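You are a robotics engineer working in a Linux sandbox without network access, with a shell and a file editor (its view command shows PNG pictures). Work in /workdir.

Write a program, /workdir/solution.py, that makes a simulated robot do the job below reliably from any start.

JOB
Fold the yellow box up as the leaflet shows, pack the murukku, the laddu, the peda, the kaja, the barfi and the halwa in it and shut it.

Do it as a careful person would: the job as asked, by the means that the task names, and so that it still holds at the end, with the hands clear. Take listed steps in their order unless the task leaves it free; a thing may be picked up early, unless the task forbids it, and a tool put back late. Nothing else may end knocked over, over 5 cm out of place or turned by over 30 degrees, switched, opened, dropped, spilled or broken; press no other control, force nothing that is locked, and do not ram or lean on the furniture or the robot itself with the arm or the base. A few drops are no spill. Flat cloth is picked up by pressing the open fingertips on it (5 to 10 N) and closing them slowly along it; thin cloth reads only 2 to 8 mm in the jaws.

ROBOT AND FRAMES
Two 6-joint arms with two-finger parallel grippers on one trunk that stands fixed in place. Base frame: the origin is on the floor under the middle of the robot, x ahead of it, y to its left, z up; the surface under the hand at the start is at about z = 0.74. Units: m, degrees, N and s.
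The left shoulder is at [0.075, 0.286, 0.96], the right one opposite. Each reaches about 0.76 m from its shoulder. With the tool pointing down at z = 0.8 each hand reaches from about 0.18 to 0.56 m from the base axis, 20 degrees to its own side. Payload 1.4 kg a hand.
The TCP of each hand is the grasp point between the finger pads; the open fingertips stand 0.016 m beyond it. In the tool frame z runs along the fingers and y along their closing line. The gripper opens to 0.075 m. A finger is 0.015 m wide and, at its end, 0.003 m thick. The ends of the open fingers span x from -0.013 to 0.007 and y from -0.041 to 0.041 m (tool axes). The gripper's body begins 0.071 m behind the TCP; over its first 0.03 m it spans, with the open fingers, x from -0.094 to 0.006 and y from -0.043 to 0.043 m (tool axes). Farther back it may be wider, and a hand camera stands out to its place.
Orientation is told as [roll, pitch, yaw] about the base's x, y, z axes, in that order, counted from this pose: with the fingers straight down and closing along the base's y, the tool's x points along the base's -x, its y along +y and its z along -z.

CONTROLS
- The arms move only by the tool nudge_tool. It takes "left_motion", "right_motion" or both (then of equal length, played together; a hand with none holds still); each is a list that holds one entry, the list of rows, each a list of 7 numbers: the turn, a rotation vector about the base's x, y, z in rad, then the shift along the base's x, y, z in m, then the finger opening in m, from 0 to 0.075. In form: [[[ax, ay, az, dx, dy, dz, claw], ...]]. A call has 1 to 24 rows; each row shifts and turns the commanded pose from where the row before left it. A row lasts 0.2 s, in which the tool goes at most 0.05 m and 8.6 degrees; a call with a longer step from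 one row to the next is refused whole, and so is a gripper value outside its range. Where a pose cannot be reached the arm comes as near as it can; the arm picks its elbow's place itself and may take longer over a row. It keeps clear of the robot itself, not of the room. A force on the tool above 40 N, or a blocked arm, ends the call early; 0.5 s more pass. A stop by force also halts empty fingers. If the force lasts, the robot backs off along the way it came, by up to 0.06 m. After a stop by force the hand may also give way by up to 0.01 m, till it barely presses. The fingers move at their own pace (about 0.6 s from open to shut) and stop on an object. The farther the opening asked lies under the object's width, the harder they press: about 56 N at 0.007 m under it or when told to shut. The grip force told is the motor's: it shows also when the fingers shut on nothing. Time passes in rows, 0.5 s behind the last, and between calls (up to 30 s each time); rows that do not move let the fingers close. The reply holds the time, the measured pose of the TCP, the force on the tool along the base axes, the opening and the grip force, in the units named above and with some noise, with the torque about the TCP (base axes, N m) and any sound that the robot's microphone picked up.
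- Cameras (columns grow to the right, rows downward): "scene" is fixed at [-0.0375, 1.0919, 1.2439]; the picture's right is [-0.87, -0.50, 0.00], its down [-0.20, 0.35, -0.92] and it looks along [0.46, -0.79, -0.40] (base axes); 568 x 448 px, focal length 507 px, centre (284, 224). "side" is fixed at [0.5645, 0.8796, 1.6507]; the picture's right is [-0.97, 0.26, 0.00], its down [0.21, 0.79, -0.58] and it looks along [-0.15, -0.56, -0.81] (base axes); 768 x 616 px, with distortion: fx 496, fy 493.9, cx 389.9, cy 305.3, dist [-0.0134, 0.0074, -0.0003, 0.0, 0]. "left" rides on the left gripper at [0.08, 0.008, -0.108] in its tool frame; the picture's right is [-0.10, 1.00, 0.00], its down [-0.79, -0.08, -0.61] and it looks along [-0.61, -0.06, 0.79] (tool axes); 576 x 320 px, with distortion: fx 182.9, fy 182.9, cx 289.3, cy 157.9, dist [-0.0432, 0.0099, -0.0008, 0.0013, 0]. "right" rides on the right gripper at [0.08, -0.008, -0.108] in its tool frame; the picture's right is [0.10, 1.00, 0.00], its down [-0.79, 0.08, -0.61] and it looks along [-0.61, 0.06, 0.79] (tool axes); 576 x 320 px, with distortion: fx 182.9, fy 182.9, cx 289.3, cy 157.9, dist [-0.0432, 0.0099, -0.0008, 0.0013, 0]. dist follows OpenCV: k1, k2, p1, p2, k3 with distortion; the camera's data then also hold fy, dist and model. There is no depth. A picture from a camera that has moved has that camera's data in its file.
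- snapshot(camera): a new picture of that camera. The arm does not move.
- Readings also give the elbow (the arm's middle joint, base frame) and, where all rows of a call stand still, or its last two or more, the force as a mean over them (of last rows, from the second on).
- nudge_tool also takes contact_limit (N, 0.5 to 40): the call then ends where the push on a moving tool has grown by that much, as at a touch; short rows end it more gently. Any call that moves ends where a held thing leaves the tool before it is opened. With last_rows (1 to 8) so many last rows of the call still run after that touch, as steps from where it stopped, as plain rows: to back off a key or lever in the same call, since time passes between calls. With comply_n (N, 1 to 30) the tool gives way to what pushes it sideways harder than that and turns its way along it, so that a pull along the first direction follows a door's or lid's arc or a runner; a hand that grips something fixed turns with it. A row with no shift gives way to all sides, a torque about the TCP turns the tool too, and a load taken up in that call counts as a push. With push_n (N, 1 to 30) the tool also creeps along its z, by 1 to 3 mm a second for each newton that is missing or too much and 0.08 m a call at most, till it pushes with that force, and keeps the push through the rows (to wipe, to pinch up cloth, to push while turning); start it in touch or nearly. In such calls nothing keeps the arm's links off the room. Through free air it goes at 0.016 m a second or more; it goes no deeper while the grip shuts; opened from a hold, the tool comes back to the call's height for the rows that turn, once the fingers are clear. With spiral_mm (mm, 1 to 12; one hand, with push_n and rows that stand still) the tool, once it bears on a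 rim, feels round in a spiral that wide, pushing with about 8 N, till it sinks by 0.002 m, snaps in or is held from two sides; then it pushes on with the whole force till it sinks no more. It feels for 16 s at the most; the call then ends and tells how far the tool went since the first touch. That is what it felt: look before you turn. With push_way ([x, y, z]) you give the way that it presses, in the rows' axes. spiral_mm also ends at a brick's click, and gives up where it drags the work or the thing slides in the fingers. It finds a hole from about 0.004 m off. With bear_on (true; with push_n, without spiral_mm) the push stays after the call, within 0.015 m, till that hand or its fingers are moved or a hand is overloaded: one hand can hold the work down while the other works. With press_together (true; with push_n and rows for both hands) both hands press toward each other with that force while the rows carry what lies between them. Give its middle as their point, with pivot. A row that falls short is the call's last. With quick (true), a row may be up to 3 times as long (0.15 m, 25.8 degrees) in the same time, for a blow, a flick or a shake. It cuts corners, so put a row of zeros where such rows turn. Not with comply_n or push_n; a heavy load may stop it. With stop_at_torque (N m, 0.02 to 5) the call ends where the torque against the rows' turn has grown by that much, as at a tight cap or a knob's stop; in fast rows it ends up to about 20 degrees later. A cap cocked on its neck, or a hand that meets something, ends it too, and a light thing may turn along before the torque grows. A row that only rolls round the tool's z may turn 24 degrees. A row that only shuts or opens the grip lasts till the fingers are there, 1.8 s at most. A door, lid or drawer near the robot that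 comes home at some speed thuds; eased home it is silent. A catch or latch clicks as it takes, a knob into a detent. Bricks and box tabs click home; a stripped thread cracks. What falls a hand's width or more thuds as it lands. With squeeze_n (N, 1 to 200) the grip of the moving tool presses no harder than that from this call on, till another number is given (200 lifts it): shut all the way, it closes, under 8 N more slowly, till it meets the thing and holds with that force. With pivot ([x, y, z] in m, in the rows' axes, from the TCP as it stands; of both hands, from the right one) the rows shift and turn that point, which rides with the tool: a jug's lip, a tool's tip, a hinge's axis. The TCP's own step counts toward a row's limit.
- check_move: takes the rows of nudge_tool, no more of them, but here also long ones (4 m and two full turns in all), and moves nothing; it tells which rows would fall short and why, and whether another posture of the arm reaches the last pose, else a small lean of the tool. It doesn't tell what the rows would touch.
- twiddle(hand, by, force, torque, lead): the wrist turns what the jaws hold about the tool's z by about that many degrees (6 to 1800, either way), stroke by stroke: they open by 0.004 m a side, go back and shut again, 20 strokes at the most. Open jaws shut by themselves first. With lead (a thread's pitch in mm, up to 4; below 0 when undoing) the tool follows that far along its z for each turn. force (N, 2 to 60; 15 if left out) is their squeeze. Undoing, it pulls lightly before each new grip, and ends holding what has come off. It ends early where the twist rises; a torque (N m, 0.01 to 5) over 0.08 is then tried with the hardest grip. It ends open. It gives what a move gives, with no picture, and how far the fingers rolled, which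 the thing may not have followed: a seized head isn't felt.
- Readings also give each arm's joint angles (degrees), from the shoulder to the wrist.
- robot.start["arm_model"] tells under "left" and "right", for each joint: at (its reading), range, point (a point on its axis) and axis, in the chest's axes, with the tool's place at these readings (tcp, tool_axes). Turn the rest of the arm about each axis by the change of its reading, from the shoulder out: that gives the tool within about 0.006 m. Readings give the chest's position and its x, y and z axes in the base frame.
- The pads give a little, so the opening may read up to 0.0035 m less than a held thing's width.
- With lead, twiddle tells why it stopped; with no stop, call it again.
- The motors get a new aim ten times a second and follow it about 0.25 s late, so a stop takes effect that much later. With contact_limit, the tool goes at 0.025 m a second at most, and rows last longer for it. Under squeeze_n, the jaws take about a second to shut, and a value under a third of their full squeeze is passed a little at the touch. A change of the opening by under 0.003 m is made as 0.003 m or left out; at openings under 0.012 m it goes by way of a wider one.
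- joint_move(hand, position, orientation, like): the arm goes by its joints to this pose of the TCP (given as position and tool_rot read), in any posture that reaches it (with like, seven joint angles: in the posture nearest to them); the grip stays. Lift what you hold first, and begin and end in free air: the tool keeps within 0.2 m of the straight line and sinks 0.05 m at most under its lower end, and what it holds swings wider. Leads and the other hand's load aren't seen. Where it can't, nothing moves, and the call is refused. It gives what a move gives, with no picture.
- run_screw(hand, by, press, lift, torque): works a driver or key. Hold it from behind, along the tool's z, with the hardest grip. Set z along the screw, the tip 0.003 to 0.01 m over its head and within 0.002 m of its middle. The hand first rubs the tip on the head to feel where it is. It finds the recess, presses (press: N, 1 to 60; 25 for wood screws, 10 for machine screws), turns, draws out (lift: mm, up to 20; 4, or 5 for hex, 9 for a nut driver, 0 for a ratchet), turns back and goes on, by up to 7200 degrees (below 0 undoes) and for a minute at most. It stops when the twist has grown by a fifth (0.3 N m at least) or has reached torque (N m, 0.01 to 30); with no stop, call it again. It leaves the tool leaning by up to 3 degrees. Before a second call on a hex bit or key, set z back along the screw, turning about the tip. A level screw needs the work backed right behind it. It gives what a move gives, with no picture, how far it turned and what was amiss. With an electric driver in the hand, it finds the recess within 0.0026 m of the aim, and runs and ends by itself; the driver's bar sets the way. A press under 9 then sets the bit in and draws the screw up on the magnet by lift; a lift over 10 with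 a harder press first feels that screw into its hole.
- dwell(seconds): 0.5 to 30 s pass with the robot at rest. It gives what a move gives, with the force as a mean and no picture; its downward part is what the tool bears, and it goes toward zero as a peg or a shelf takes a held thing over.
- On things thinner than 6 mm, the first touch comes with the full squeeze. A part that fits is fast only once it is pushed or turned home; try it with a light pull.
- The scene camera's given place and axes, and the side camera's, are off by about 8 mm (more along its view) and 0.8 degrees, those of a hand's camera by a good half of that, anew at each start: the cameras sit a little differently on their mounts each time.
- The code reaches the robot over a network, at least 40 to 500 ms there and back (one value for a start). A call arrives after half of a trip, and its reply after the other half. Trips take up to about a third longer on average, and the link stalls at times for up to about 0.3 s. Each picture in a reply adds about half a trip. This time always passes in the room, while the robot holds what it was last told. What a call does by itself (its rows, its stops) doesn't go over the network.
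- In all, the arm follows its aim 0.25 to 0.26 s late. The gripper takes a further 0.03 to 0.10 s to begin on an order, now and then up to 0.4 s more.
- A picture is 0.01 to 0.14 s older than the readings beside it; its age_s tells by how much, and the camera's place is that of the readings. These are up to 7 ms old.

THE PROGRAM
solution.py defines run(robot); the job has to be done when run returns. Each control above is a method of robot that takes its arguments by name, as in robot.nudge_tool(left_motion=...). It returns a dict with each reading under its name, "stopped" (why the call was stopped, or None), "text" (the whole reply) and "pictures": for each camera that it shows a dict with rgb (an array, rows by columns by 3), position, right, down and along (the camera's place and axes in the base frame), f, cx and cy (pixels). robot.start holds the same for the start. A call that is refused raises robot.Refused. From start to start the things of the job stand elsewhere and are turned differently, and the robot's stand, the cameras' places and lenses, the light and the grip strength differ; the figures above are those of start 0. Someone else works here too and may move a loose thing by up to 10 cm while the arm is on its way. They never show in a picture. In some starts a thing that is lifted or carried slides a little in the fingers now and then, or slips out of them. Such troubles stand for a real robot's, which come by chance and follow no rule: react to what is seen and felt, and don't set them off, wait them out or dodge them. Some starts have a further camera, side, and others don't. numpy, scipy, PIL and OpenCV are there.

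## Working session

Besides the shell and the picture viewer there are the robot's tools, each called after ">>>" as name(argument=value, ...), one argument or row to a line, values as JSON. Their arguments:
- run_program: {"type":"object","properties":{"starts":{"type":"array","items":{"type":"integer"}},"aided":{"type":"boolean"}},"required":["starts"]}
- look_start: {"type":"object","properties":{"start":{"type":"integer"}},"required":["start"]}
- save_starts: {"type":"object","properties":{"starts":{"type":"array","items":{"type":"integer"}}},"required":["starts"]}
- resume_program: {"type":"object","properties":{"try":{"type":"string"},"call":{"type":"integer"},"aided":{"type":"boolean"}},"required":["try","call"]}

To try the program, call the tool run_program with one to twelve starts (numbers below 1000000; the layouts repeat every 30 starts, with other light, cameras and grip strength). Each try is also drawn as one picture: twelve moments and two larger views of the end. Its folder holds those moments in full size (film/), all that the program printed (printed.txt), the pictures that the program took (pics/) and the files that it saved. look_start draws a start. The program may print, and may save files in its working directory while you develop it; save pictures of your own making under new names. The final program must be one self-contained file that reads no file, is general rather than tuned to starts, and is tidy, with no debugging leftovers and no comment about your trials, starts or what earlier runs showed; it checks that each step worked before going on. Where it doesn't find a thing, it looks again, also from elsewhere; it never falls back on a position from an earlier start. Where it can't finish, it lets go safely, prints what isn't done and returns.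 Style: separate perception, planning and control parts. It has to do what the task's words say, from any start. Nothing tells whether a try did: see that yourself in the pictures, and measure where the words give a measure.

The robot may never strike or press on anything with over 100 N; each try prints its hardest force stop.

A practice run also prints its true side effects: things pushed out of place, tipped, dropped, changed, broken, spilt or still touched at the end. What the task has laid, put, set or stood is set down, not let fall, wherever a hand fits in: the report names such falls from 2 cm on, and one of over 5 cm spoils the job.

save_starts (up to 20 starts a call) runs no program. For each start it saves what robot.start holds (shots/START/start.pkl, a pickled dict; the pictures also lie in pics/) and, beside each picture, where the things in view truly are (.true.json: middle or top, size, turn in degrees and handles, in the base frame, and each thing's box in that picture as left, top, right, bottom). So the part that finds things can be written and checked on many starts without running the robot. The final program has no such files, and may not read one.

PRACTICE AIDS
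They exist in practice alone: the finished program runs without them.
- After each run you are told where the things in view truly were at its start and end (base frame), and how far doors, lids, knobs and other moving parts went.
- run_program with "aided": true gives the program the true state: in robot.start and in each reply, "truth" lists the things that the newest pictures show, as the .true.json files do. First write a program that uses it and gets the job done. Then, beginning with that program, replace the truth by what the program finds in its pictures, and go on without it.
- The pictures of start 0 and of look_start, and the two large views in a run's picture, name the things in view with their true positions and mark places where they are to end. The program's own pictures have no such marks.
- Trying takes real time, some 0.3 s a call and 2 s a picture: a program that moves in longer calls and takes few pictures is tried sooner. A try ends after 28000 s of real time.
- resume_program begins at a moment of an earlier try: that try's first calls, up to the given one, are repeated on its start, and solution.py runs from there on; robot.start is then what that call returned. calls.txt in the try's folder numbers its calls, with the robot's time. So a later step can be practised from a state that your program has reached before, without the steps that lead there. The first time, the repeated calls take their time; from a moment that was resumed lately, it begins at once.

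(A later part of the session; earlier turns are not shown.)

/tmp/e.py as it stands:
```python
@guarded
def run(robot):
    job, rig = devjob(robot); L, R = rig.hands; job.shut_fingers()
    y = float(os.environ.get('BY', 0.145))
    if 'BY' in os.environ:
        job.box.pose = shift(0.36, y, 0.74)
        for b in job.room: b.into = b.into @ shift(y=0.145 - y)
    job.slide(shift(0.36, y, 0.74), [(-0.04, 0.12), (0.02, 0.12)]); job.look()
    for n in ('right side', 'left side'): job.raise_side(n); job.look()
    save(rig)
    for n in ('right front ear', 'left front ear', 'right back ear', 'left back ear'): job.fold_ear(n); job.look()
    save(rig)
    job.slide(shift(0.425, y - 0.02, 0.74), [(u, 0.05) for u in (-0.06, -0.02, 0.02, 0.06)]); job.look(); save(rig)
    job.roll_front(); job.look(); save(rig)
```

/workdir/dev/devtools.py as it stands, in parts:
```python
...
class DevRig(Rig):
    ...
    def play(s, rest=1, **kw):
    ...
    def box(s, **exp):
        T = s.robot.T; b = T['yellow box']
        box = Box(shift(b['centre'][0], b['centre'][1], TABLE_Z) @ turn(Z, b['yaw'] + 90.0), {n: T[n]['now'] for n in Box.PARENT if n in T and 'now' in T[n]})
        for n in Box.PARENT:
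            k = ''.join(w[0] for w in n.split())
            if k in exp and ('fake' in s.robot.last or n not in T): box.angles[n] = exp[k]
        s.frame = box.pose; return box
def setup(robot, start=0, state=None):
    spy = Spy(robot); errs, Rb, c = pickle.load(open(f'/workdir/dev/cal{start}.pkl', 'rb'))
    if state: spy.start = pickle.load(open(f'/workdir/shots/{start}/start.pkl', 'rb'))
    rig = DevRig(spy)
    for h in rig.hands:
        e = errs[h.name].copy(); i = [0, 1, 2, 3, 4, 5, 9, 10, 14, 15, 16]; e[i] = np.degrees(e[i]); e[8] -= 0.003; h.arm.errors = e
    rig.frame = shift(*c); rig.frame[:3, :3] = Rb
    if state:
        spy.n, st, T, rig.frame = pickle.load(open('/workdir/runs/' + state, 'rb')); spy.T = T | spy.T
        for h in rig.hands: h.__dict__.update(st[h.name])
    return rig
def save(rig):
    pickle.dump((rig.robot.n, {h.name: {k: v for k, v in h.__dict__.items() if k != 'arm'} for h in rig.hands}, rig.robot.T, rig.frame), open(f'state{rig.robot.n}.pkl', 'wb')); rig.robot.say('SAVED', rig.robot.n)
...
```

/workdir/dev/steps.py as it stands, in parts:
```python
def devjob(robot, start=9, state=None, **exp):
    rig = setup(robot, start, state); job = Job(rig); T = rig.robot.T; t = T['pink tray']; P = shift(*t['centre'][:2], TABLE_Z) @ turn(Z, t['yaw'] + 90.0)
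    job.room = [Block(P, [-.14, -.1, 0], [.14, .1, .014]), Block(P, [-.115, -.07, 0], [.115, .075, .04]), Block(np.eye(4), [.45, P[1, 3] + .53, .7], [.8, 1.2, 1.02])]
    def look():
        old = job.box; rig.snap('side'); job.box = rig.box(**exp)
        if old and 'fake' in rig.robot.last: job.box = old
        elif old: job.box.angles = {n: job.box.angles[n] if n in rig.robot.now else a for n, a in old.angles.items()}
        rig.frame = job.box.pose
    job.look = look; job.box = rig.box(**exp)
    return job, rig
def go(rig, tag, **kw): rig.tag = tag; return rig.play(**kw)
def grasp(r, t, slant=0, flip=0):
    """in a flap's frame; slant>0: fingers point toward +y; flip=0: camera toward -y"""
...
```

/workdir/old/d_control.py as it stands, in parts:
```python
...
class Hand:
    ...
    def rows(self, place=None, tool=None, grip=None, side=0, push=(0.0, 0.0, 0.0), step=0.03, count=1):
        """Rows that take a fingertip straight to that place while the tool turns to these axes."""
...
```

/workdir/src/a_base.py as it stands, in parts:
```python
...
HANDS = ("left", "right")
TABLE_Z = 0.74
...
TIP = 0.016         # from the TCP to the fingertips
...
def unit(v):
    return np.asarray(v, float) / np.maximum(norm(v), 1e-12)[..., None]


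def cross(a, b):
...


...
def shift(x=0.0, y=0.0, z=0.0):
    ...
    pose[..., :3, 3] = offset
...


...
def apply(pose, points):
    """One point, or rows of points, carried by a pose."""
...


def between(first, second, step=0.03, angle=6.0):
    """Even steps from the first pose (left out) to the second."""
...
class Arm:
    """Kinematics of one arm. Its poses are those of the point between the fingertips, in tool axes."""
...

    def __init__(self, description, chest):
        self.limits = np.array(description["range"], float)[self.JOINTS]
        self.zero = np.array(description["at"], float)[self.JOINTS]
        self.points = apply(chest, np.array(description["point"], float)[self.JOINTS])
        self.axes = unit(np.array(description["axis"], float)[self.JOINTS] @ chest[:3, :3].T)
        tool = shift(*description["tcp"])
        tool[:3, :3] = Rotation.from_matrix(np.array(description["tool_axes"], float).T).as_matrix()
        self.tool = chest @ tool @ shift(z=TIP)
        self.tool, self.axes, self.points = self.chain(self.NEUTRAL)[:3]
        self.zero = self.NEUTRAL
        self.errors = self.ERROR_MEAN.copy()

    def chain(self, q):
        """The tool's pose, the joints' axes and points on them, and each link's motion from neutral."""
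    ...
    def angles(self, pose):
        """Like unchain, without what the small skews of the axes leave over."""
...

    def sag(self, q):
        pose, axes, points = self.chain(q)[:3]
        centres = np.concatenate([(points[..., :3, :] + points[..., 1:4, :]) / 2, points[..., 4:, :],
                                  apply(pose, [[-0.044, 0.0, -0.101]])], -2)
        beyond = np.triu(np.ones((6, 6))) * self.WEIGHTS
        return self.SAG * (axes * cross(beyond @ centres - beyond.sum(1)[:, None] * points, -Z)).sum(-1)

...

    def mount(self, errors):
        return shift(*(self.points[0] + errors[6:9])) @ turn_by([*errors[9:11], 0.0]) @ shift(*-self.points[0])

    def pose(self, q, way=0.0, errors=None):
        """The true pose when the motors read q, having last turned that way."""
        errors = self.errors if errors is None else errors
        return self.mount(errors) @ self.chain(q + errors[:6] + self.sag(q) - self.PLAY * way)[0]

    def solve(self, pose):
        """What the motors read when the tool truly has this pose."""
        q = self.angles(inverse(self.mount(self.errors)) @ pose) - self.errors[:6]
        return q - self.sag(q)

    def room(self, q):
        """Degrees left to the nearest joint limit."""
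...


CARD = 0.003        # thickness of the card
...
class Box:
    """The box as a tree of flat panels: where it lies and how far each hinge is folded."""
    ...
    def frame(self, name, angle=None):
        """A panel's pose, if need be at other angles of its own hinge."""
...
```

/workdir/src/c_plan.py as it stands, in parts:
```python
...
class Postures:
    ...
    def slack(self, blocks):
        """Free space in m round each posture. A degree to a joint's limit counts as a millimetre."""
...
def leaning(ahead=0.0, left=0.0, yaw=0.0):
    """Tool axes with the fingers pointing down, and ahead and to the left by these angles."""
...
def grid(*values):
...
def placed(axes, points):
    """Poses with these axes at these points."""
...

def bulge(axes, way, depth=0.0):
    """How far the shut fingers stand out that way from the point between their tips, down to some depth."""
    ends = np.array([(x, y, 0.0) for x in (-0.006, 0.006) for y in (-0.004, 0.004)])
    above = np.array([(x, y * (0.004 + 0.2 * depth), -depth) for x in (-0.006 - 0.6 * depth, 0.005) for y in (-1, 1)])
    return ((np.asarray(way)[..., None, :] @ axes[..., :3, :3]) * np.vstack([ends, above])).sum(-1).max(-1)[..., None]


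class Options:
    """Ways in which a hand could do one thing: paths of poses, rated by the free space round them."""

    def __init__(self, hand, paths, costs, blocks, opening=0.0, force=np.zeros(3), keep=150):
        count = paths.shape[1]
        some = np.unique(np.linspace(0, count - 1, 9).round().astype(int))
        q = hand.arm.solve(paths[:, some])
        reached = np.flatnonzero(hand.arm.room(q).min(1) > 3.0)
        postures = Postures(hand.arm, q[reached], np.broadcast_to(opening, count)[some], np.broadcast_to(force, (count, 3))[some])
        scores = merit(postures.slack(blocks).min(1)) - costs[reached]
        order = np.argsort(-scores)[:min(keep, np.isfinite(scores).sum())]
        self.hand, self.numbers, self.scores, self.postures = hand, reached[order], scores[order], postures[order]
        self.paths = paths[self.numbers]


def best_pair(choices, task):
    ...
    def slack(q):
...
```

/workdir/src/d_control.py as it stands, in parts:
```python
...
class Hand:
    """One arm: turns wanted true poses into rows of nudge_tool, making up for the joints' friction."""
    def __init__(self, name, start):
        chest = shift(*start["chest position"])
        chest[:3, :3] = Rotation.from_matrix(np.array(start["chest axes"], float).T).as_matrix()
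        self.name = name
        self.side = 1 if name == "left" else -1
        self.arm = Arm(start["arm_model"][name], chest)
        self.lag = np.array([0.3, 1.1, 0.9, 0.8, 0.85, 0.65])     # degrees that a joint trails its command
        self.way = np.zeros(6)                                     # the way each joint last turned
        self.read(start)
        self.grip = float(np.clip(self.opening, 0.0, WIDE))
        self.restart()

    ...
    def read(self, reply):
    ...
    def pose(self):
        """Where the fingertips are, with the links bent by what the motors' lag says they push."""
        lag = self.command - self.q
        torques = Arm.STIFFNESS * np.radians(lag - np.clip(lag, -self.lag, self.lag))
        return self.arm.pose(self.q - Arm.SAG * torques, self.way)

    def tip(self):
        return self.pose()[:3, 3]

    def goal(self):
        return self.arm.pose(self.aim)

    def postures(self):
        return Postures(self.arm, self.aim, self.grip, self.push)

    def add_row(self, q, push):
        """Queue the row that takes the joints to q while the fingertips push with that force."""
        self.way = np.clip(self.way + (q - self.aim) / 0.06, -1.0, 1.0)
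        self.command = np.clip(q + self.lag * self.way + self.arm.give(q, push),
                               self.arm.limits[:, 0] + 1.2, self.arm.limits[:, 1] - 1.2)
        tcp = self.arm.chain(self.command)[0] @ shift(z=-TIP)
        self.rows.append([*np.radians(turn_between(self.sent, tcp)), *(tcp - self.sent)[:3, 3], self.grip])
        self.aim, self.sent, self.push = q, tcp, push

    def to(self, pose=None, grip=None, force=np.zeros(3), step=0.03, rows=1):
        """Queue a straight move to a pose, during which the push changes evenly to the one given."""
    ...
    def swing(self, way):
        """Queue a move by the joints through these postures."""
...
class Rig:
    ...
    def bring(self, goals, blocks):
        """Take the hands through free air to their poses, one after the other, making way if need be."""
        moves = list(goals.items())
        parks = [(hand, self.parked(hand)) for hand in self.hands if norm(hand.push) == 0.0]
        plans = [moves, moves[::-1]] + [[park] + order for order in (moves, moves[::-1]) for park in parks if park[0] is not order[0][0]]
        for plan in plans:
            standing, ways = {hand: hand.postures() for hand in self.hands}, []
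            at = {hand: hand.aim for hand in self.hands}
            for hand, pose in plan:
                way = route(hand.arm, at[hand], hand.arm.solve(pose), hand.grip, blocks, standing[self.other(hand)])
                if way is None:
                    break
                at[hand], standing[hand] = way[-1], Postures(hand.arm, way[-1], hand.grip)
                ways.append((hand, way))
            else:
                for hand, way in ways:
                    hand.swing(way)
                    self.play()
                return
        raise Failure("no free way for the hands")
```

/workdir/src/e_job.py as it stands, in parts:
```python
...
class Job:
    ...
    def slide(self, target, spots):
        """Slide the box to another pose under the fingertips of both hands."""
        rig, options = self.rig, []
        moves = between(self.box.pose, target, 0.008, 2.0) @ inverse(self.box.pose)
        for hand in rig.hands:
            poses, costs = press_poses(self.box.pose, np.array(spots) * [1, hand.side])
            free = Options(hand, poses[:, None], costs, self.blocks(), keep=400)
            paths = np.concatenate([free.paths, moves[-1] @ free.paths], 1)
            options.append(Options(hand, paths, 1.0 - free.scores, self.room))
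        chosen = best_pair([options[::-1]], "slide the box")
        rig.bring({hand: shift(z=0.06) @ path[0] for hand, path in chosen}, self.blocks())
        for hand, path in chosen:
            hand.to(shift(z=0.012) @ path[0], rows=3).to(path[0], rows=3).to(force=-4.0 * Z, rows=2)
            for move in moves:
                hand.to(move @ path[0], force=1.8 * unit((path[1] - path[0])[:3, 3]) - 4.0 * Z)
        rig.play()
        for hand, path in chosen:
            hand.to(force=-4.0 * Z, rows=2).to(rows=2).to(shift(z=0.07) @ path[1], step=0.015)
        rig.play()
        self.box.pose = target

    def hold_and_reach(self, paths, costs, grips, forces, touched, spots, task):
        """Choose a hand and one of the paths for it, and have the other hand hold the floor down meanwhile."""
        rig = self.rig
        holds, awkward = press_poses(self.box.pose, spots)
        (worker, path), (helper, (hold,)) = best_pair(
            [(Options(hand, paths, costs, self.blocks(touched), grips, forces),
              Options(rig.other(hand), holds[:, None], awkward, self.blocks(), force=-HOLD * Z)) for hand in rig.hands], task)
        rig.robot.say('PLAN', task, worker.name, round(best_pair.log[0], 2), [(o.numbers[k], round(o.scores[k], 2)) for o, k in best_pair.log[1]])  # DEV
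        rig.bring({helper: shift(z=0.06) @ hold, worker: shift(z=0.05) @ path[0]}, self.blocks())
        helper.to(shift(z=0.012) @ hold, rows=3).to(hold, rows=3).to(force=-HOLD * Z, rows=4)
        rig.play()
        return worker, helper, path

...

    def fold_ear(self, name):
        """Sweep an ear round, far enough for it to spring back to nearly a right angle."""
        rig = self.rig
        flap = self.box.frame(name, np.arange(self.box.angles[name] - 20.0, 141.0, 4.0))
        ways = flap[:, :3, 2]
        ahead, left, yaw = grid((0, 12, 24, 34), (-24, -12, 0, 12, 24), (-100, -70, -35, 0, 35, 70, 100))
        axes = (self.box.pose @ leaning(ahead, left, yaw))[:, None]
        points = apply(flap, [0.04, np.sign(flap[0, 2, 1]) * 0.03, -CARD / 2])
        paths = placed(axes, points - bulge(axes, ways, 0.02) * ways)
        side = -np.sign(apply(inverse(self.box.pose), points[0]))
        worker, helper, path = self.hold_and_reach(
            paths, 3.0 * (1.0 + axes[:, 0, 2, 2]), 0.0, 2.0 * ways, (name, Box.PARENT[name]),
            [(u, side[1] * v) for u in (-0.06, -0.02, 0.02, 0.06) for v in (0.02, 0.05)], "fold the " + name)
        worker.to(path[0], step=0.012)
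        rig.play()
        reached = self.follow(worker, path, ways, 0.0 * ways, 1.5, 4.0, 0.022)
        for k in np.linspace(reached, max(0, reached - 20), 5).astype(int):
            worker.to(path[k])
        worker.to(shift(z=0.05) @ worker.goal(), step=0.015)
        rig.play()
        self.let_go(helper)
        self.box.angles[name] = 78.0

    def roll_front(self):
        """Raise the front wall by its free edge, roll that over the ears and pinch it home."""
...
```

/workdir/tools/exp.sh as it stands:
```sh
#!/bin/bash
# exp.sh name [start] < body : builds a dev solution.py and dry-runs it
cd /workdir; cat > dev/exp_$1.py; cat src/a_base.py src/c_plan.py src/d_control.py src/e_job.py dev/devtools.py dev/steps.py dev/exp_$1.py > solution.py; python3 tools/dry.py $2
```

```bash
cd /workdir && cat > /tmp/a.py <<'E'
import pickle,glob
S={}; exec(open('src/a_base.py').read()+open('src/c_plan.py').read()+open('src/d_control.py').read(),S); globals().update(S)
import matplotlib
E
python3 /tmp/a.py 2>&1 | tail -1; ls runs/*/data.pkl runs/*/cal.pkl; sed -n 88,114p dev/exp_cal.py; cat dev/offcal.py dev/kfit.py dev/pnp.py
```

```text
ModuleNotFoundError: No module named 'matplotlib'
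runs/004_start0/cal.pkl
runs/004_start9/cal.pkl
runs/006_start0/data.pkl
runs/007_start0/data.pkl
runs/008_start0/data.pkl
runs/009_start9/data.pkl
runs/010_start9/data.pkl
runs/011_start9/data.pkl
runs/012_start9/data.pkl
runs/013_start9/data.pkl
runs/014_start9/data.pkl
runs/015_start9/data.pkl
runs/016_start9/data.pkl
runs/017_start0/data.pkl
runs/017_start9/data.pkl
runs/018_start9/data.pkl
runs/019_start9/data.pkl
def run(robot):
    b = Bot(robot); Rb, B = b.boxframe()
    kin = {h: Kin(robot.start['arm_model'][h], np.array(robot.start['chest position'])) for h in HANDS}
    rng = np.random.default_rng(1); data = []
    park = {'left': [0.25, 0.42, 1.0], 'right': [0.28, -0.35, 0.98]}
    b.go('right', park['right'], R0)
    for h in HANDS:
        n = 0; base = kin[h].pt[0]; q = kin[h].at
        for k in range(3000):
            p = B(rng.uniform(-0.1, 0.2), rng.uniform(-0.2, 0.1), rng.uniform(0.05, 0.17))
            az = np.degrees(np.arctan2(*(p - base)[1::-1]))
            R = rot(Z, az) @ rot(Y, rng.uniform(-35, 20)) @ rot(X, rng.uniform(-35, 35)) @ rot(Z, rng.uniform(-100, 100)) @ R0
            cam = p + R @ [0.08, 0, -0.124]; d = R @ [-0.3, 0, 0.95]; hit = cam + d * (0.74 - cam[2]) / d[2]
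            if cam[0] < 0.22 or p[0] < 0.27 or cam[2] < 0.88 or np.linalg.norm(hit - B(0.06, 0, 0)) > 0.12: continue
            ok = True; qq = q; rv = rotvec(R @ b.R[h].T); a0 = b.p[h] + b.R[h] @ TIP
            for f in (0.2, 0.4, 0.6, 0.8, 1):
                Ri = Rot.from_rotvec(rv * f).as_matrix() @ b.R[h]
                qq, e = kin[h].ik(Ri, a0 + (p - a0) * f - Ri @ TIP, qq)
                if e > 1e-3: ok = False; break
            if not ok: continue
            q = qq; r = b.go(h, p, R, 0.075 if n % 2 else 0.0, still=3)
            if np.linalg.norm(b.pos(h) - b.p[h]) > 0.012: b.sync(h)
            data.append((h, {k: v for k, v in r.items() if k not in ('truth', 'text')}, b.snap(h), b.p[h].copy(), b.R[h].copy()))
            n += 1
            if n == 30: break
        b.go(h, b.tip(h) + [0, 0, 0.04]); b.go(h, park[h], R0); b.sync(h)
    pickle.dump((robot.start, data), open('cal.pkl', 'wb'))
exec(open('/workdir/old/a_base.py').read())
import pickle,sys; sys.path.insert(0,'/workdir/dev')
from pnp import boxpose
from scipy.optimize import least_squares
for run,s in (('004_start0',0),('004_start9',9)):
    st,D=pickle.load(open(f'/workdir/runs/{run}/cal.pkl','rb')); O=pickle.load(open(f'/workdir/runs/{run}/pnp.pkl','rb')); errs={}
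    for h in HANDS:
        m=ArmModel(st['arm_model'][h],np.array(st['chest position'])); obs=[]
        for hh,r,p,x,n_,res,C,_ in O:
            if hh!=h or res>0.3: continue
            R=tool_axes(r[h+'_tool_rot']); t=np.array(r[h+'_position']); q=m.solve_read(R,t,np.array(r[h+'_joint angles'])[m.JOINTS],-5)[0]
            obs.append((q,R,R.T@(p['position']-t),p['position'],x,np.linalg.cholesky(np.linalg.inv(C+np.diag([.0007]*3+[.003]*3)**2)).T))
        def f(z):
            e=m.ERROR_MEAN+z*m.ERROR_SPREAD; out=[z]
            for q,R,off,pos,x,W in obs:
                Rt,pt=m.true_pose(q,0,e); out.append(W@(np.r_[pt+Rt@(off+e[11:14])-pos,log_rot(Rt@exp_rot(e[14:])@R.T)]-x))
            return np.concatenate(out)
        sol=least_squares(f,np.zeros(17),loss='soft_l1',diff_step=1e-3,x_scale=1); errs[h]=m.ERROR_MEAN+sol.x*m.ERROR_SPREAD; print(s,h,sol.x.round(1),np.std(sol.fun).round(2))
    pickle.dump((errs,*boxpose(s)),open(f'/workdir/dev/cal{s}.pkl','wb'))
from pnp import *
def skew(v): return np.array([[0,-v[2],v[1]],[v[2],0,-v[0]],[-v[1],v[0],0]])
for run in sys.argv[1:]:
    st,D=pickle.load(open(f'/workdir/runs/{run}/cal.pkl','rb')); O=pickle.load(open(f'/workdir/runs/{run}/pnp.pkl','rb'))
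    for h in HANDS:
      k=Kin(st['arm_model'][h],np.array(st['chest position']))
      for model in ['moB','mogB','mobB','mogbB']:
        M=[];Yv=[];Ws=[];TT=[];prev=None
        for (hh,r,p,x,n_,res,C,_),d in zip(O,D):
            if hh!=h: continue
            q=np.array(r[h+'_joint angles'])[J]; R,t,A,P=k.chain(q); sg=np.zeros(6)
            if prev is not None:
                rv=rotvec(R@prev[0].T); qi,_=k.ik(Rot.from_rotvec(rv*0.85).as_matrix()@prev[0],prev[1]+(t-prev[1])*0.85,q); sg=np.tanh((q-qi)/0.5)
            prev=(R,t)
            if res>0.3 or n_<120: continue
            Jc=np.vstack([np.cross(A,p['position']-P).T,A.T]); cols=[np.kron(np.eye(2),R)]
            coms=[(1,(P[1]+P[2])/2,1.3),(2,(P[2]+P[3])/2,0.9),(3,P[4],0.45),(4,P[5],0.35),(5,t+R@[-0.044,0,-0.085],0.55)]
            tau=np.array([sum(A[j]@np.cross(cm-P[j],[0,0,-9.8*ms]) for l,cm,ms in coms if l>=j) for j in range(6)])
            if 'o' in model: cols.append(Jc[:,:5])
            if 'g' in model: cols.append((Jc*tau)[:,1:5])
            if 'b' in model: cols.append(Jc*sg)
            if 'B' in model: cols.append(np.block([[np.eye(3),-skew(p['position']-P[0])[:,:2]],[np.zeros((3,3)),np.eye(3)[:,:2]]]))
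            M.append(np.hstack(cols)); Yv.append(x); Ws.append(np.linalg.cholesky(np.linalg.inv(C+np.diag([.0005]*3+[.002]*3)**2)).T); TT.append(np.c_[np.eye(3),-skew(t+R@TIP-p['position'])])
        w=np.ones(len(M))
        for it in range(6):
            th=np.linalg.lstsq(np.vstack([a*W@m for a,W,m in zip(w,Ws,M)]),np.concatenate([a*W@y for a,W,y in zip(w,Ws,Yv)]),rcond=None)[0]
            chi=np.array([np.linalg.norm(W@(y-m@th)) for W,y,m in zip(Ws,Yv,M)]); w=1/np.sqrt(1+(chi/np.median(chi)/2)**2)
        E=np.array([y-m@th for y,m in zip(Yv,M)]); Et=np.array([T@e for T,e in zip(TT,E)])
        print(run,h,model,len(M),'chi %.1f'%np.median(chi),'tip',(np.median(abs(Et),0)*1480).round(1),'rot',np.degrees(np.median(abs(E[:,3:]),0)*1.48).round(2))
        if model in('mogbB',): print('    ',(th[:3]*1000).round(1),np.degrees(th[3:6]).round(2),np.degrees(th[6:11]).round(2),np.degrees(th[11:15]).round(2),np.degrees(th[15:21]).round(2),(th[21:24]*1000).round(1),np.degrees(th[24:]).round(2))
import sys; sys.path.insert(0,'/workdir/dev'); sys.path.insert(0,'/workdir/tools')
from lib import *; import cv2; from rect import proj,truth
from scipy.ndimage import map_coordinates
half=[(-194.3,0),(-194.3,36),(-197.2,37),(-197.2,71),(-194.3,72),(-194.3,91.5),(-144.3,94.2),(-143,99.5),(-143,136),(-124,146.3),(-85,146.3),(-85,148),(85,148),(85,146.3),(123,146.3),(143,136),(143,99.5),(144.7,94),(151.5,108.5),(170,124.5),(193,135.3),(279,135.3),(295.4,93),(302,92),(302,87.7),(345,75.7),(345,0)]
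poly=np.array(half+[(u,-v) for u,v in half[-2:0:-1]])/1000
pts=[];nrm=[]
for a,b in zip(poly,np.roll(poly,-1,0)):
    L=np.linalg.norm(b-a)
    if L<0.015: continue
    t=(b-a)/L
    for s in np.arange(0.003,L-0.002,0.003): pts.append(a+t*s); nrm.append([-t[1],t[0]])
pts=np.c_[pts,np.full(len(pts),0.003)]; nrm=np.c_[nrm,np.zeros(len(pts))]
def yel(rgb):
    f=cv2.GaussianBlur(rgb.astype(np.float32),(0,0),0.7); return (f[...,1]-f[...,2])/(f[...,1]+f[...,2]+8)
def gmask(p,R,t,g):
    m=np.zeros(p['rgb'].shape[:2],np.uint8)
    parts=[[(x,y,z) for x in(0.006,-0.05) for y in(-.046,.046) for z in(-0.057,-0.12)]]
    for s in(-1,1): parts.append([(0.004,s*g/2,0.018),(-0.01,s*g/2,0.018),(0.006,s*(g/2+0.022),-0.06),(0.006,s*g/2,-0.06),(-0.09,s*g/2,-0.055),(-0.09,s*(g/2+0.02),-0.06)])
    for P in parts: cv2.fillConvexPoly(m,cv2.convexHull(proj(p,t+np.array(P)@R.T).astype(np.int32)),1)
    return cv2.dilate(m,np.ones((19,19),np.uint8))
def moved(p,x):
    Rd=Rot.from_rotvec(x[3:]).as_matrix(); q=dict(p); q['position']=p['position']+x[:3]
    for k in('right','down','along'): q[k]=Rd@p[k]
    return q
def pnp(p,m,W,N):
    Yl=yel(p['rgb']); x=np.zeros(6); H,Wd=Yl.shape
    lin=p['rgb'].astype(np.float32); D=lin[...,0]-lin[...,2]
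    for rad in (30,25,20,14,10,6,4,3,3,3):
        q=moved(p,x); c=(W-q['position'])@q['along']; d=np.linalg.norm(W-q['position'],axis=1)
        a=proj(q,W); T=np.c_[N[:,1],-N[:,0],N[:,2]]; t=proj(q,W+T*1e-3)-a; t/=np.linalg.norm(t,axis=1)[:,None]; n=np.c_[-t[:,1],t[:,0]]
        n*=np.sign(((proj(q,W+N*1e-3)-a)*n).sum(1))[:,None]
        s=np.arange(-rad,rad+.1,0.5); L=a[:,None]+n[:,None]*s[None,:,None]-0.5
        pr=map_coordinates(Yl,[L[...,1],L[...,0]],order=1); bad=map_coordinates(m,[L[...,1],L[...,0]],order=0,cval=1)>0
        gr=pr[:,:-4]-pr[:,4:]; gr[bad[:,:-4]|bad[:,4:]]=0
        k=gr.argmax(1); gm=gr.max(1); ok=(gm>0.12)&(c/d>0.45)&(k>0)&(k<gr.shape[1]-1)
        if rad<5:
            pr=map_coordinates(D,[L[...,1],L[...,0]],order=1); gr=pr[:,:-4]-pr[:,4:]; k=gr.argmax(1); gm=gr.max(1); ok&=~bad.any(1)&(k>0)&(k<gr.shape[1]-1)
        i=np.where(ok)[0]; g0,g1,g2=gr[i,k[i]-1],gm[i],gr[i,k[i]+1]; off=s[k[i]+2]+0.25*(g0-g2)/(g0-2*g1+g2-1e-9)
        Jm=np.stack([((proj(moved(p,x+e*1e-4),W[i])-a[i])*n[i]).sum(1)/1e-4 for e in np.eye(6)],1)
        pri=np.diag(1/np.array([.02]*3+[.1]*3)**2); dx=np.zeros(6); sg=max(0.5,rad/6)
        for it in range(8):
            w=1/(1+((off-Jm@dx)/sg/(3 if it<2 else 1))**2)/sg**2/4; A=Jm.T@(Jm*w[:,None])+pri; dx=np.linalg.solve(A,Jm.T@(w*off)-pri@x)
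        x=x+dx
    pnp.obs=(i,a[i]+n[i]*off[:,None],n[i]); return x,len(i),np.median(np.abs(off-Jm@dx)),np.linalg.inv(A)
def boxpose(s):
    T=truth(s); c=np.array(T['yellow box']['centre']); M={'wall top':(-141.2,0),'inner wall':(-169.5,0),'right side':(0,-122.2),'right front ear':(-112.5,-122),'front wall':(-112.2,0),'left front ear':(-112.5,122),'right back ear':(111.6,-122.1),'left side':(0,122.2)}
    A=np.array([(0,0)]+[v for n,v in M.items() if 'yellow box '+n in T])/1000; Bp=np.array([c[:2]]+[T['yellow box '+n]['centre'][:2] for n in M if 'yellow box '+n in T])
    za=A@[1,1j]; zb=Bp@[1,1j]; a=np.angle(np.vdot(za-za.mean(),zb-zb.mean())); o=zb.mean()-za.mean()*np.exp(1j*a)
    return rot(Z,np.degrees(a)),np.array([o.real,o.imag,0.74])
if __name__=='__main__':
  for run in sys.argv[1:]:
    st,D=pickle.load(open(f'/workdir/runs/{run}/cal.pkl','rb')); Rb,c=boxpose(int(run.split('start')[1])%30); out=[]
    u,v=np.meshgrid(np.arange(-0.21,0.36,0.0003),np.arange(0.16,-0.16,-0.0003)); G=np.stack([u,v,u*0+0.003],-1)@Rb.T+c; acc=0; ws=1e-9
    for h,r,p,_,_ in D:
        R=rpy2R(r[h+'_tool_rot']); t=np.array(r[h+'_position']); m=gmask(p,R,t,r[h+'_grip_width'])
        x,n,res,C=pnp(p,m,pts@Rb.T+c,nrm@Rb.T); out.append((h,r,{k:v for k,v in p.items() if k!='rgb'},x,n,res,C,pnp.obs))
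        if 0:
            q=moved(p,x); mp=(proj(q,G)-0.5).astype(np.float32); d=G-q['position']; dist=np.linalg.norm(d,axis=-1)
            w=(cv2.remap(1-m,mp[...,0],mp[...,1],0)*((d@q['along'])/dist>0.5)*(d[...,2]/dist)**4/dist**4)[...,None]
            acc=acc+w*cv2.remap(p['rgb'],mp[...,0],mp[...,1],cv2.INTER_CUBIC); ws=ws+w
    pickle.dump(out,open(f'/workdir/runs/{run}/pnp.pkl','wb'))
```

```bash
cd /workdir && cat > /tmp/a.py <<'E'
import pickle,glob
S={}; exec(open('src/a_base.py').read()+open('src/c_plan.py').read()+open('src/d_control.py').read(),S); globals().update(S)
np.set_printoptions(precision=2,suppress=True,linewidth=200)
def load(arm,q):
    s=Arm.SAG; Arm.SAG=np.ones(6); t=arm.sag(q); Arm.SAG=s; return t
for s in (0,9):
    st,D=pickle.load(open(f'runs/004_start{s}/cal.pkl','rb'))
    for name in HANDS:
        h=Hand(name,st); prev=None; rows=[]
        for hh,r,pic,p,R in D:
            if hh!=name: continue
            P=shift(*p); P[:3,:3]=R; h.read(r); c=h.arm.angles(P@shift(z=TIP))
            if prev is not None:
                b=between(prev,P,0.01,2.0); q0=h.arm.angles(b[int(len(b)*.75)]@shift(z=TIP)); rows.append((c-h.q,c-q0,load(h.arm,h.q)))
            prev=P
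        E,W,T=map(np.array,zip(*rows))
        if s==9:
            for n,q,aim,cmd,way,F,M,tag in pickle.load(open('runs/019_start9/data.pkl','rb')):
                if n==name and tag=='bring': E=np.vstack([E,cmd-q]); W=np.vstack([W,way*1.1]); T=np.vstack([T,load(h.arm,q)])
        print(s,name)
        for j in range(6):
            ok=(np.abs(W[:,j])>1.0)&(np.abs(E[:,j])<4); w=np.sign(W[ok,j]); t=T[ok,j]
            A=np.c_[w,w*np.abs(t),t,1+0*t] if j in(1,2,3) else np.c_[w,1+0*t]; x=np.linalg.lstsq(A,E[ok,j],rcond=None)[0]
            A2=np.c_[w*np.abs(t),t]; x2=np.linalg.lstsq(A2,E[ok,j],rcond=None)[0]
            print(' ',j,ok.sum(),x,np.std(E[ok,j]-A@x).round(2),'tau',t.min().round(1),t.max().round(1), (x2,np.std(E[ok,j]-A2@x2).round(2)) if j in (1,2) else '')
E
python3 /tmp/a.py
```

```text
0 left
  0 24 [0.4  0.19] 0.41 tau 0.0 0.0 
  1 24 [ 0.66  0.04  0.17 -1.41] 0.43 tau 2.8 9.8 (array([ 0.14, -0.02]), np.float64(0.55))
  2 26 [ 0.24  0.11 -0.02 -0.17] 0.64 tau 2.7 4.9 (array([ 0.16, -0.06]), np.float64(0.64))
  3 25 [ 0.81 -0.49 -0.15  0.3 ] 0.83 tau -0.4 0.9 
  4 28 [1.03 0.31] 0.63 tau -0.3 0.4 
  5 28 [0.62 0.16] 0.43 tau -0.0 0.0 
0 right
  0 19 [ 0.24 -0.21] 0.38 tau 0.0 0.0 
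  1 24 [-1.84  0.26 -0.2   1.71] 0.75 tau 7.1 11.7 (array([ 0.06, -0.02]), np.float64(0.81))
  2 23 [-7.2   1.66  1.95 -9.2 ] 0.99 tau 4.3 5.3 (array([0.15, 0.03]), np.float64(1.17))
  3 24 [-0.6   1.57 -1.67  1.08] 0.87 tau -0.0 1.0 
  4 27 [ 0.55 -0.16] 1.0 tau -0.3 0.3 
  5 27 [0.31 0.21] 0.61 tau -0.0 0.0 
9 left
  0 27 [ 0.26 -0.1 ] 0.19 tau 0.0 0.0 
  1 31 [ 0.44  0.12 -0.03  0.05] 0.32 tau 3.3 10.2 (array([ 0.17, -0.03]), np.float64(0.33))
  2 34 [ 0.56  0.11 -0.01 -0.2 ] 0.32 tau 2.9 5.0 (array([ 0.24, -0.05]), np.float64(0.33))
  3 32 [ 0.57  0.93 -0.11  0.11] 0.36 tau -0.4 0.9 
  4 37 [ 0.88 -0.17] 0.24 tau -0.3 0.4 
  5 35 [ 0.76 -0.06] 0.29 tau -0.0 0.0 
9 right
  0 28 [ 0.14 -0.03] 0.37 tau 0.0 0.0 
  1 30 [-0.76  0.15 -0.26  2.24] 1.02 tau 7.8 12.2 (array([ 0.06, -0.04]), np.float64(1.04))
  2 32 [ 3.59 -0.62  0.85 -3.96] 0.78 tau 4.1 5.3 (array([0.11, 0.04]), np.float64(0.82))
  3 30 [ 0.59 -0.42 -0.24 -0.02] 0.68 tau -0.0 0.9 
  4 32 [ 0.64 -0.07] 0.96 tau -0.3 0.3 
  5 34 [ 0.59 -0.02] 0.72 tau -0.0 0.0 
```

```bash
cd /workdir && python3 - <<'E'
s=open('src/a_base.py').read()
old=s[s.index("    def sag(self, q):"):s.index("    def mount(self, errors):")]
new='''    def load(self, q):
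        """The torque of the arm's own weight on each joint."""
        pose, axes, points = self.chain(q)[:3]
        centres = np.concatenate([(points[..., :3, :] + points[..., 1:4, :]) / 2, points[..., 4:, :],
                                  apply(pose, [[-0.044, 0.0, -0.101]])], -2)
        beyond = np.triu(np.ones((6, 6))) * self.WEIGHTS
        return (axes * cross(beyond @ centres - beyond.sum(1)[:, None] * points, -Z)).sum(-1)

    def torques(self, q, force):
        pose, axes, points = self.chain(q)[:3]
        return (cross(axes, pose[..., None, :3, 3] - points) * np.asarray(force)[..., None, :]).sum(-1)

    def give(self, q, force):
        """How far the command has to lie beyond q for the fingertips to push with this force."""
        torques = self.torques(q, force)
        return np.degrees(torques / self.STIFFNESS) + self.SAG * torques

    def drag_terms(self, q, way, force):
        """How far each joint trails its command, per unit of each of the figures in DRAG_MEAN."""
        load, degrees = self.load(q), np.degrees(1.0 / self.STIFFNESS)
        return np.c_[np.diag(way), np.diag(way * np.abs(load - self.torques(q, force)) * degrees), -load * degrees]

'''
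s=s.replace(old,new)
s=s.replace("q + errors[:6] + self.sag(q) - self.PLAY","q + errors[:6] + self.SAG * self.load(q) - self.PLAY").replace("return q - self.sag(q)","return q - self.SAG * self.load(q)")
s=s.replace("""
    def __init__(self, description, chest):""","""    # Drag: friction at no load (6, degrees), friction per load (6), share of the weight that no motor bears (1).
    DRAG_MEAN = np.r_[0.25, 0.5, 0.5, 0.6, 0.75, 0.8, [0.18] * 6, 0.05]
    DRAG_SPREAD = np.r_[[0.2] * 6, [0.06] * 6, 0.06]

    def __init__(self, description, chest):""")
s=s.replace("        self.errors = self.ERROR_MEAN.copy()\n","        self.errors, self.drag = self.ERROR_MEAN, self.DRAG_MEAN\n")
open('src/a_base.py','w').write(s)
s=open('src/d_control.py').read()
s=s.replace("""        self.lag = np.array([0.3, 1.1, 0.9, 0.8, 0.85, 0.65])     # degrees that a joint trails its command
        self.way = np.zeros(6)                                     # the way each joint last turned
""","""        self.way = np.zeros(6)                                     # the way each joint last turned
        self.run = np.zeros(6)                                     # and how far it has come that way
        self.lags = []                                             # drag terms and lags seen in free air
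""")
s=s.replace("""        lag = self.command - self.q
        torques = Arm.STIFFNESS * np.radians(lag - np.clip(lag, -self.lag, self.lag))
        return self.arm.pose(self.q - Arm.SAG * torques, self.way)
""","""        lag = self.command - self.q
        band = [self.arm.drag_terms(self.q, np.full(6, way), self.push) @ self.arm.drag for way in (-1.0, 1.0)]
        torques = Arm.STIFFNESS * np.radians(lag - np.clip(lag, *band))
        return self.arm.pose(self.q - Arm.SAG * torques, self.way)

    def learn_drag(self):
        \"\"\"After a move in free air, refit the friction to how far the joints trail.\"\"\"
        terms = self.arm.drag_terms(self.q, self.way, self.push)
        self.lags += list(np.c_[terms, self.command - self.q - terms @ Arm.DRAG_MEAN][np.abs(self.run) > 2.0])
        if self.lags:
            terms, lags = np.array(self.lags)[:, :-1] * Arm.DRAG_SPREAD, np.clip(np.array(self.lags)[:, -1], -2.0, 2.0)
            self.arm.drag = Arm.DRAG_MEAN + Arm.DRAG_SPREAD * np.linalg.solve(terms.T @ terms + 0.1 * np.eye(13), terms.T @ lags)
""")
s=s.replace("""        self.command = np.clip(q + self.lag * self.way + self.arm.give(q, push),
""","""        self.run = np.where(self.run * self.way >= np.abs(self.run), self.run, 0.0) + q - self.aim
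        self.command = np.clip(q + self.arm.drag_terms(q, self.way, push) @ self.arm.drag + self.arm.give(q, push),
""")
s=s.replace("""                    hand.swing(way)
                    self.play()
""","""                    hand.swing(way)
                    self.play()
                    hand.learn_drag()
""")
open('src/d_control.py','w').write(s)
E
grep -n "sag\|\.lag\b" src/*.py dev/devtools.py dev/steps.py
```

```text
(no output)
```

```bash
cd /workdir && python3 - <<'E'
s=open('src/c_plan.py').read()
old=s[s.index("def bulge("):s.index("class Options")]
new='''def bulge(axes, way, height=0.0):
    """How far the shut fingers stand out that way from the point between their tips, at some height above it."""
    corners = np.array([(x, y * (0.004 + 0.2 * height), -height) for x in (-0.006 - 0.6 * height, 0.006) for y in (-1, 1)])
    return ((np.asarray(way)[..., None, :] @ axes[..., :3, :3]) * corners).sum(-1).max(-1)[..., None]


'''
s=s.replace(old,new); open('src/c_plan.py','w').write(s)
s=open('src/e_job.py').read()
old=s[s.index("    def fold_ear("):s.index("        worker.to(path[0], step=0.012)")]
new='''    def fold_ear(self, name):
        """Sweep an ear round, far enough for it to spring back to nearly a right angle.

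        The finger leans outward and so pushes low down; a push near the top would tip the side in and jam the ear.
        """
        rig, side = self.rig, 1 if name.startswith("left") else -1
        flap = self.box.frame(name, np.arange(self.box.angles[name] - 20.0, 145.0, 4.0))
        ways = flap[:, :3, 2]
        ahead, left, yaw = grid((0, 12, 24, 34), (6, 12, 18, 24, 30), (-100, -70, -35, -15, 0, 15, 35, 70, 100))
        axes = (self.box.pose @ leaning(ahead, -side * left, yaw))[:, None]
        points = apply(flap, [0.044, np.sign(flap[0, 2, 1]) * 0.01, -CARD / 2])
        points -= np.maximum(bulge(axes, ways), bulge(axes, ways, 0.04)) * ways * 0
        paths = placed(axes, points - np.maximum(bulge(axes, ways), bulge(axes, ways, 0.04)) * ways)
        paths[..., 2, 3] = np.maximum(points[:, 2], TABLE_Z + 0.013)
        inward = -side * self.box.pose[:3, 1]
        overhang = (bulge(axes, inward, 0.04) - bulge(axes, inward)).ravel()
        worker, helper, path = self.hold_and_reach(
            paths, np.where(overhang < -0.003, 3.0 * (1.0 + axes[:, 0, 2, 2]), np.inf), 0.0, 2.0 * ways, (name, Box.PARENT[name]),
            [(u, -side * v) for u in (-0.06, -0.02, 0.02, 0.06) for v in (0.02, 0.05)], "fold the " + name)
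'''.replace("        points -= np.maximum(bulge(axes, ways), bulge(axes, ways, 0.04)) * ways * 0\n","")
s=s.replace(old,new)
s=s.replace("worker: shift(z=0.05) @ path[0]}","worker: shift(z=0.06) @ path[0]}").replace("worker.to(shift(z=0.05) @ worker.goal(), step=0.015)","worker.to(shift(z=0.065) @ worker.goal(), step=0.015)")
s=s.replace("to(force=-4.0 * Z, rows=2)","to(force=-7.0 * Z, rows=3)").replace("force=1.8 * unit((path[1] - path[0])[:3, 3]) - 4.0 * Z","force=2.6 * unit((path[1] - path[0])[:3, 3]) - 7.0 * Z")
open('src/e_job.py','w').write(s)
s=open('dev/devtools.py').read()
s=s.replace("for h in rig.hands: h.__dict__.update(st[h.name])","for h in rig.hands: h.__dict__.update(st[h.name]); h.run = h.run * 0; h.learn_drag()")
open('dev/devtools.py','w').write(s)
E
tools/exp.sh 10 <<'E'
@guarded
def run(robot):
    job, rig = devjob(robot, state='019_start9/state115.pkl'); L, R = rig.hands; job.look()
    job.fold_ear('right front ear'); job.look()
    job.slide(shift(0.43, 0.125, 0.74), [(u, 0.05) for u in (-0.06, -0.02, 0.02, 0.06)]); job.look(); save(rig)
    job.roll_front(); job.look(); save(rig)
E
grep PLAN /tmp/dry/log.txt
```

```text
0 FAIL the hands have no room to fold the right front ear
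calls 0
```

```bash
cd /workdir && python3 - <<'E'
s=open('src/c_plan.py').read()
s=s.replace("""        self.paths = paths[self.numbers]
""","""        self.paths = paths[self.numbers]
        if os.environ.get('OPT'): print(hand.name, 'paths', len(paths), np.isfinite(costs).sum(), 'reached', len(reached), np.isfinite(costs[reached]).sum(), 'free', len(order), (postures.slack(blocks)[postures.slack(blocks).min(1).argmax()] * 1000).round() if len(reached) else q[hand.arm.room(q).min(1).argmax()][[0, -1]], file=sys.stdout)  # DEV
""")
open('src/c_plan.py','w').write(s)
E
cp dev/exp_10.py /tmp/e.py; OPT=1 tools/exp.sh 10 < /tmp/e.py
```

```text
left paths 180 78 reached 136 74 free 14 [30. 33. 34. 34. 40. 40. 40. 40. 39.]
right paths 1568 1568 reached 829 829 free 150 [44.]
right paths 180 78 reached 140 46 free 0 [40. 45. 44. 41. 44. 58. 58. 54. 44.]
left paths 1568 1568 reached 1349 1349 free 150 [47.]
0 FAIL the hands have no room to fold the right front ear
calls 0
```

```bash
cd /workdir && OPT=1 tools/exp.sh 10 <<'E'
@guarded
def run(robot):
    job, rig = devjob(robot, state='019_start9/state115.pkl'); L, R = rig.hands; job.look()
    job.slide(shift(0.43, 0.13, 0.74), [(u, 0.05) for u in (-0.06, -0.02, 0.02, 0.06)]); job.look()
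    job.fold_ear('right front ear'); job.look(); save(rig)
    job.roll_front(); job.look(); save(rig)
E
grep PLAN /tmp/dry/log.txt
```

```text
left paths 784 784 reached 683 683 free 400 [43.]
left paths 400 400 reached 398 398 free 150 [48. 49.]
right paths 784 784 reached 487 487 free 306 [41.]
right paths 306 306 reached 301 301 free 150 [48. 49.]
left paths 180 78 reached 134 72 free 51 [28. 31. 31. 26. 29. 38. 37. 35. 32.]
right paths 1568 1568 reached 874 874 free 150 [45.]
right paths 180 78 reached 140 46 free 30 [34. 39. 47. 45. 50. 58. 57. 54. 51.]
left paths 1568 1568 reached 1410 1410 free 150 [48.]
left paths 14 14 reached 8 8 free 7 [14. 29. 44. 44. 46. 50. 50. 47. 38.]
right paths 2352 2352 reached 1430 1430 free 150 [44.]
right paths 14 14 reached 2 2 free 2 [14. 44. 44. 36. 35. 39. 41. 43. 41.]
left paths 2352 2352 reached 1997 1997 free 150 [49.]
calls 46
PLAN fold the right front ear right 2.85 [(np.int64(21), np.float64(0.85)), (np.int64(193), np.float64(1.0))]
PLAN roll the front wall left 2.66 [(np.int64(2), np.float64(0.77)), (np.int64(472), np.float64(0.9))]
```

>>> resume_program(
  try="019_start9",
  call=115,
  aided=true,
)

```text
start 9: the program ran to its end; ended at 320 s after 39 calls; force stops 0; side effects: none; picture: runs/020_start9/film.png
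truly, at the start (base frame, m): yellow box middle [0.363, 0.128, 0.741], turned -82.0 degrees; murukku middle [0.351, -0.092, 0.753], turned -106.0 degrees; yellow box inside top [0.364, 0.128, 0.743], turned -82.0 degrees; laddu middle [0.349, -0.181, 0.761], turned -99.0 degrees; peda middle [0.437, -0.093, 0.753], turned -92.0 degrees; kaja middle [0.435, -0.183, 0.753], turned -85.0 degrees; barfi middle [0.523, -0.095, 0.753], turned -78.0 degrees; halwa middle [0.521, -0.185, 0.754], turned -71.0 degrees; yellow box right front ear middle [0.267, -0.008, 0.741], turned to -0.0 degrees (shut 90.0, open 0.0); yellow box front wall middle [0.251, 0.113, 0.741], turned to -0.0 degrees (shut 90.0, open 0.0); yellow box wall top middle [0.223, 0.109, 0.741], turned to -0.0 degrees (shut 90.0, open 0.0); yellow box inner wall middle [0.195, 0.105, 0.741], turned to -0.0 degrees (shut 90.0, open 0.0); yellow box right side middle [0.379, 0.006, 0.741], turned to 0.0 degrees (shut 90.0, open 0.0); pink tray middle [0.436, -0.138, 0.747], turned -91.0 degrees; dishcloth middle [0.356, -0.447, 0.759], its own corners [[0.314, -0.424, 0.741], [0.311, -0.503, 0.747], [0.453, -0.494, 0.742], [0.5, -0.372, 0.741]], 27% lying open; yellow box left front ear middle [0.235, 0.234, 0.741], turned to -0.0 degrees (shut 90.0, open 0.0)
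truly, at the end (base frame, m): yellow box middle [0.425, 0.128, 0.742], turned -88.0 degrees; murukku middle [0.351, -0.092, 0.753], turned -106.0 degrees; yellow box inside top [0.427, 0.128, 0.743], turned -88.0 degrees; laddu middle [0.349, -0.181, 0.761], turned -99.0 degrees; peda middle [0.437, -0.093, 0.753], turned -92.0 degrees; kaja middle [0.435, -0.183, 0.753], turned -85.0 degrees; barfi middle [0.523, -0.095, 0.753], turned -78.0 degrees; halwa middle [0.521, -0.185, 0.754], turned -71.0 degrees; yellow box right side middle [0.428, 0.024, 0.766], turned to 73.1 degrees (shut 90.0, open 0.0); yellow box right back ear middle [0.518, 0.054, 0.774], turned to 75.8 degrees (shut 90.0, open 0.0); yellow box back wall middle [0.537, 0.132, 0.742], turned to -0.0 degrees (shut 90.0, open 0.0); yellow box right front ear middle [0.316, 0.024, 0.767], turned to 7.4 degrees (shut 90.0, open 0.0); yellow box inner wall middle [0.256, 0.123, 0.742], turned to 0.3 degrees (shut 90.0, open 0.0); yellow box wall top middle [0.284, 0.124, 0.742], turned to 0.3 degrees (shut 90.0, open 0.0); yellow box front wall middle [0.313, 0.125, 0.742], turned to 0.3 degrees (shut 90.0, open 0.0); yellow box left back ear middle [0.515, 0.212, 0.775], turned to 70.2 degrees (shut 90.0, open 0.0)
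truly, parts that move: yellow box right front ear turns from 90 (shut) to 0 (open) degrees: -0 at the start, -3.4 to 20.4 on the way, 7.4 at the end; yellow box front wall turns from 90 (shut) to 0 (open) degrees: -0 at the start, -4.3 to 0.3 on the way, 0.3 at the end; yellow box wall top turns from 90 (shut) to 0 (open) degrees: -0 at the start, -0 to 1.7 on the way, 0.3 at the end; yellow box inner wall turns from 90 (shut) to 0 (open) degrees: -0 at the start, -0 to 1.5 on the way, 0.3 at the end; yellow box right side turns from 90 (shut) to 0 (open) degrees: 0 at the start, 0 to 136.2 on the way, 73.1 at the end; yellow box left front ear turns from 90 (shut) to 0 (open) degrees: -0 at the start, -2.7 to 135.3 on the way, 70.1 at the end; yellow box left side turns from 90 (shut) to 0 (open) degrees: 0 at the start, 0 to 135.9 on the way, 68.8 at the end; yellow box left back ear turns from 90 (shut) to 0 (open) degrees: 0 at the start, -2.7 to 135.8 on the way, 70.2 at the end
```

```bash
cd /workdir && cat runs/020_start9/log.txt | cut -c1-200 | sed 's/np\.[a-z0-9]*//g'
```

```text
#116 snap side | 365,133,1 y4 t0 lbe=70 ls=69 rbe=76 rfe=-1.4 rs=79
#117 bring r -60,-50,63 e 1,-2,-2 0d F 3,3,-1 g0 | lfe=70 
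#118 bring l -20,50,64 e -0,0,-1 0d F 3,-0,-0 g0 | iw=1.3 
#119 slide l 48,44,4 e -0,-3,-2 0d F -4,-0,5 g0 r 1,-53,3 e 1,-6,-1 2d F -5,-2,6 g0 | 419,128,0 y2 t0 iw=1.2 
#120 slide l 48,44,74 e 2,-4,2 1d F -0,-0,-0 g0 r 1,-53,73 e 4,-3,2 1d F 0,-0,-1 g0 | 420,128,1 y2 t0 
PLAN fold the right front ear right 2.85 [((21), (0.85)), ((193), (1.0))]
#122 bring r -120,-123,73 e -1,0,-1 1d F 1,2,0 g0 |  
#123 bring l -60,50,63 e 0,-1,-1 1d F 2,-1,0 g0 |  
#124 hold_and_reach l -60,50,3 e -2,1,0 1d F 0,1,18 g0 | 420,128,0 y2 t0 
#125 fold_ear r -120,-123,13 e -1,-0,-3 0d F 1,1,1 g0 |  
#126 7/41 t1.5 r -128,-103,13 e 9,5,2 2d F -1,-3,1 g0 | rfe=9.0 rs=83 
#127 21/41 t0.6 r -129,-73,19 e 8,-12,-4 2d F -1,-5,2 g0 | rfe=20.4 rs=92 
#128 24/41 t2.5 r -126,-65,19 e 2,-22,-4 5d F -4,-7,3 g0 | rfe=17.8 
#129 23/41 t4.0 r -127,-68,19 e 2,-19,-5 4d F -2,-2,-3 g0 | rfe=19.0 
#130 23/41 t4.0 r -127,-68,19 e 3,-19,-5 4d F -1,-2,-1 g0 | 420,129,0 y2 t0 
#131 23/41 t4.0 r -127,-68,19 e 3,-19,-5 4d F -1,-2,-2 g0 | rfe=19.1 
#132 fold_ear r -120,-123,78 e 3,2,3 1d F 0,-1,-1 g0 | rfe=7.4 rs=80 
#133 let_go l -60,50,63 e 4,-2,-0 1d F -0,0,-0 g0 | 420,129,1 y2 t0 
SAVED 134
PLAN roll the front wall left 2.2 [((2), (0.3)), ((472), (0.9))]
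#135 bring r 20,-50,66 e 0,3,1 0d F -4,-3,0 g0 |  
#136 bring l -210,0,62 e 1,0,-0 1d F 2,-1,-1 g0 |  
#137 hold_and_reach r 20,-50,6 e -0,1,-1 1d F 2,0,18 g0 | 420,129,0 y2 t0 
#138 roll_front l -198,0,2 e 3,0,-0 1d F -9,2,2 g0 | 421,129,0 y2 t0 iw=0.6 
#139 9/34 t3.0 l -197,0,19 e 42,-22,18 9d F -0,-0,-1 g0 | iw=0 rs=76 
#140 roll_front l -214,0,2 e 8,5,-1 2d F 2,2,7 g0 |  
#141 roll_front l -198,0,2 e 4,1,0 1d F -8,1,0 g0 | 422,129,0 y2 t0 
#142 9/34 t3.0 l -197,0,19 e 43,-22,18 10d F -0,0,-1 g0 | 423,129,0 y2 t0 rs=74 
#143 roll_front l -214,0,2 e 6,6,-1 2d F 1,2,6 g0 |  
#144 roll_front l -198,0,2 e 6,0,0 1d F -8,0,-0 g0 | 424,128,0 y2 t0 
#145 9/34 t3.0 l -197,0,19 e 42,-21,17 10d F -0,-0,-1 g0 |  
#146 roll_front l -214,0,2 e 8,4,-1 2d F 2,1,4 g0 |  
#147 roll_front l -198,0,2 e 8,-2,0 1d F -8,2,0 g0 | 425,128,0 y2 t0 
#148 9/34 t3.0 l -197,0,19 e 42,-21,18 10d F -1,-0,-2 g0 | rs=73 
#149 roll_front l -214,0,2 e 6,3,-1 2d F 2,2,4 g0 |  
SAVED 150
#151 roll_front l -181,0,62 e -6,6,-6 1d F -0,-1,-1 g0 |  
#152 roll_front l -181,0,132 e 2,-2,2 1d F -1,-1,-2 g40 |  
#153 let_go r 20,-50,66 e 2,2,2 1d F -0,-0,-1 g0 | 425,128,1 y2 t0 
SAVED 154
```

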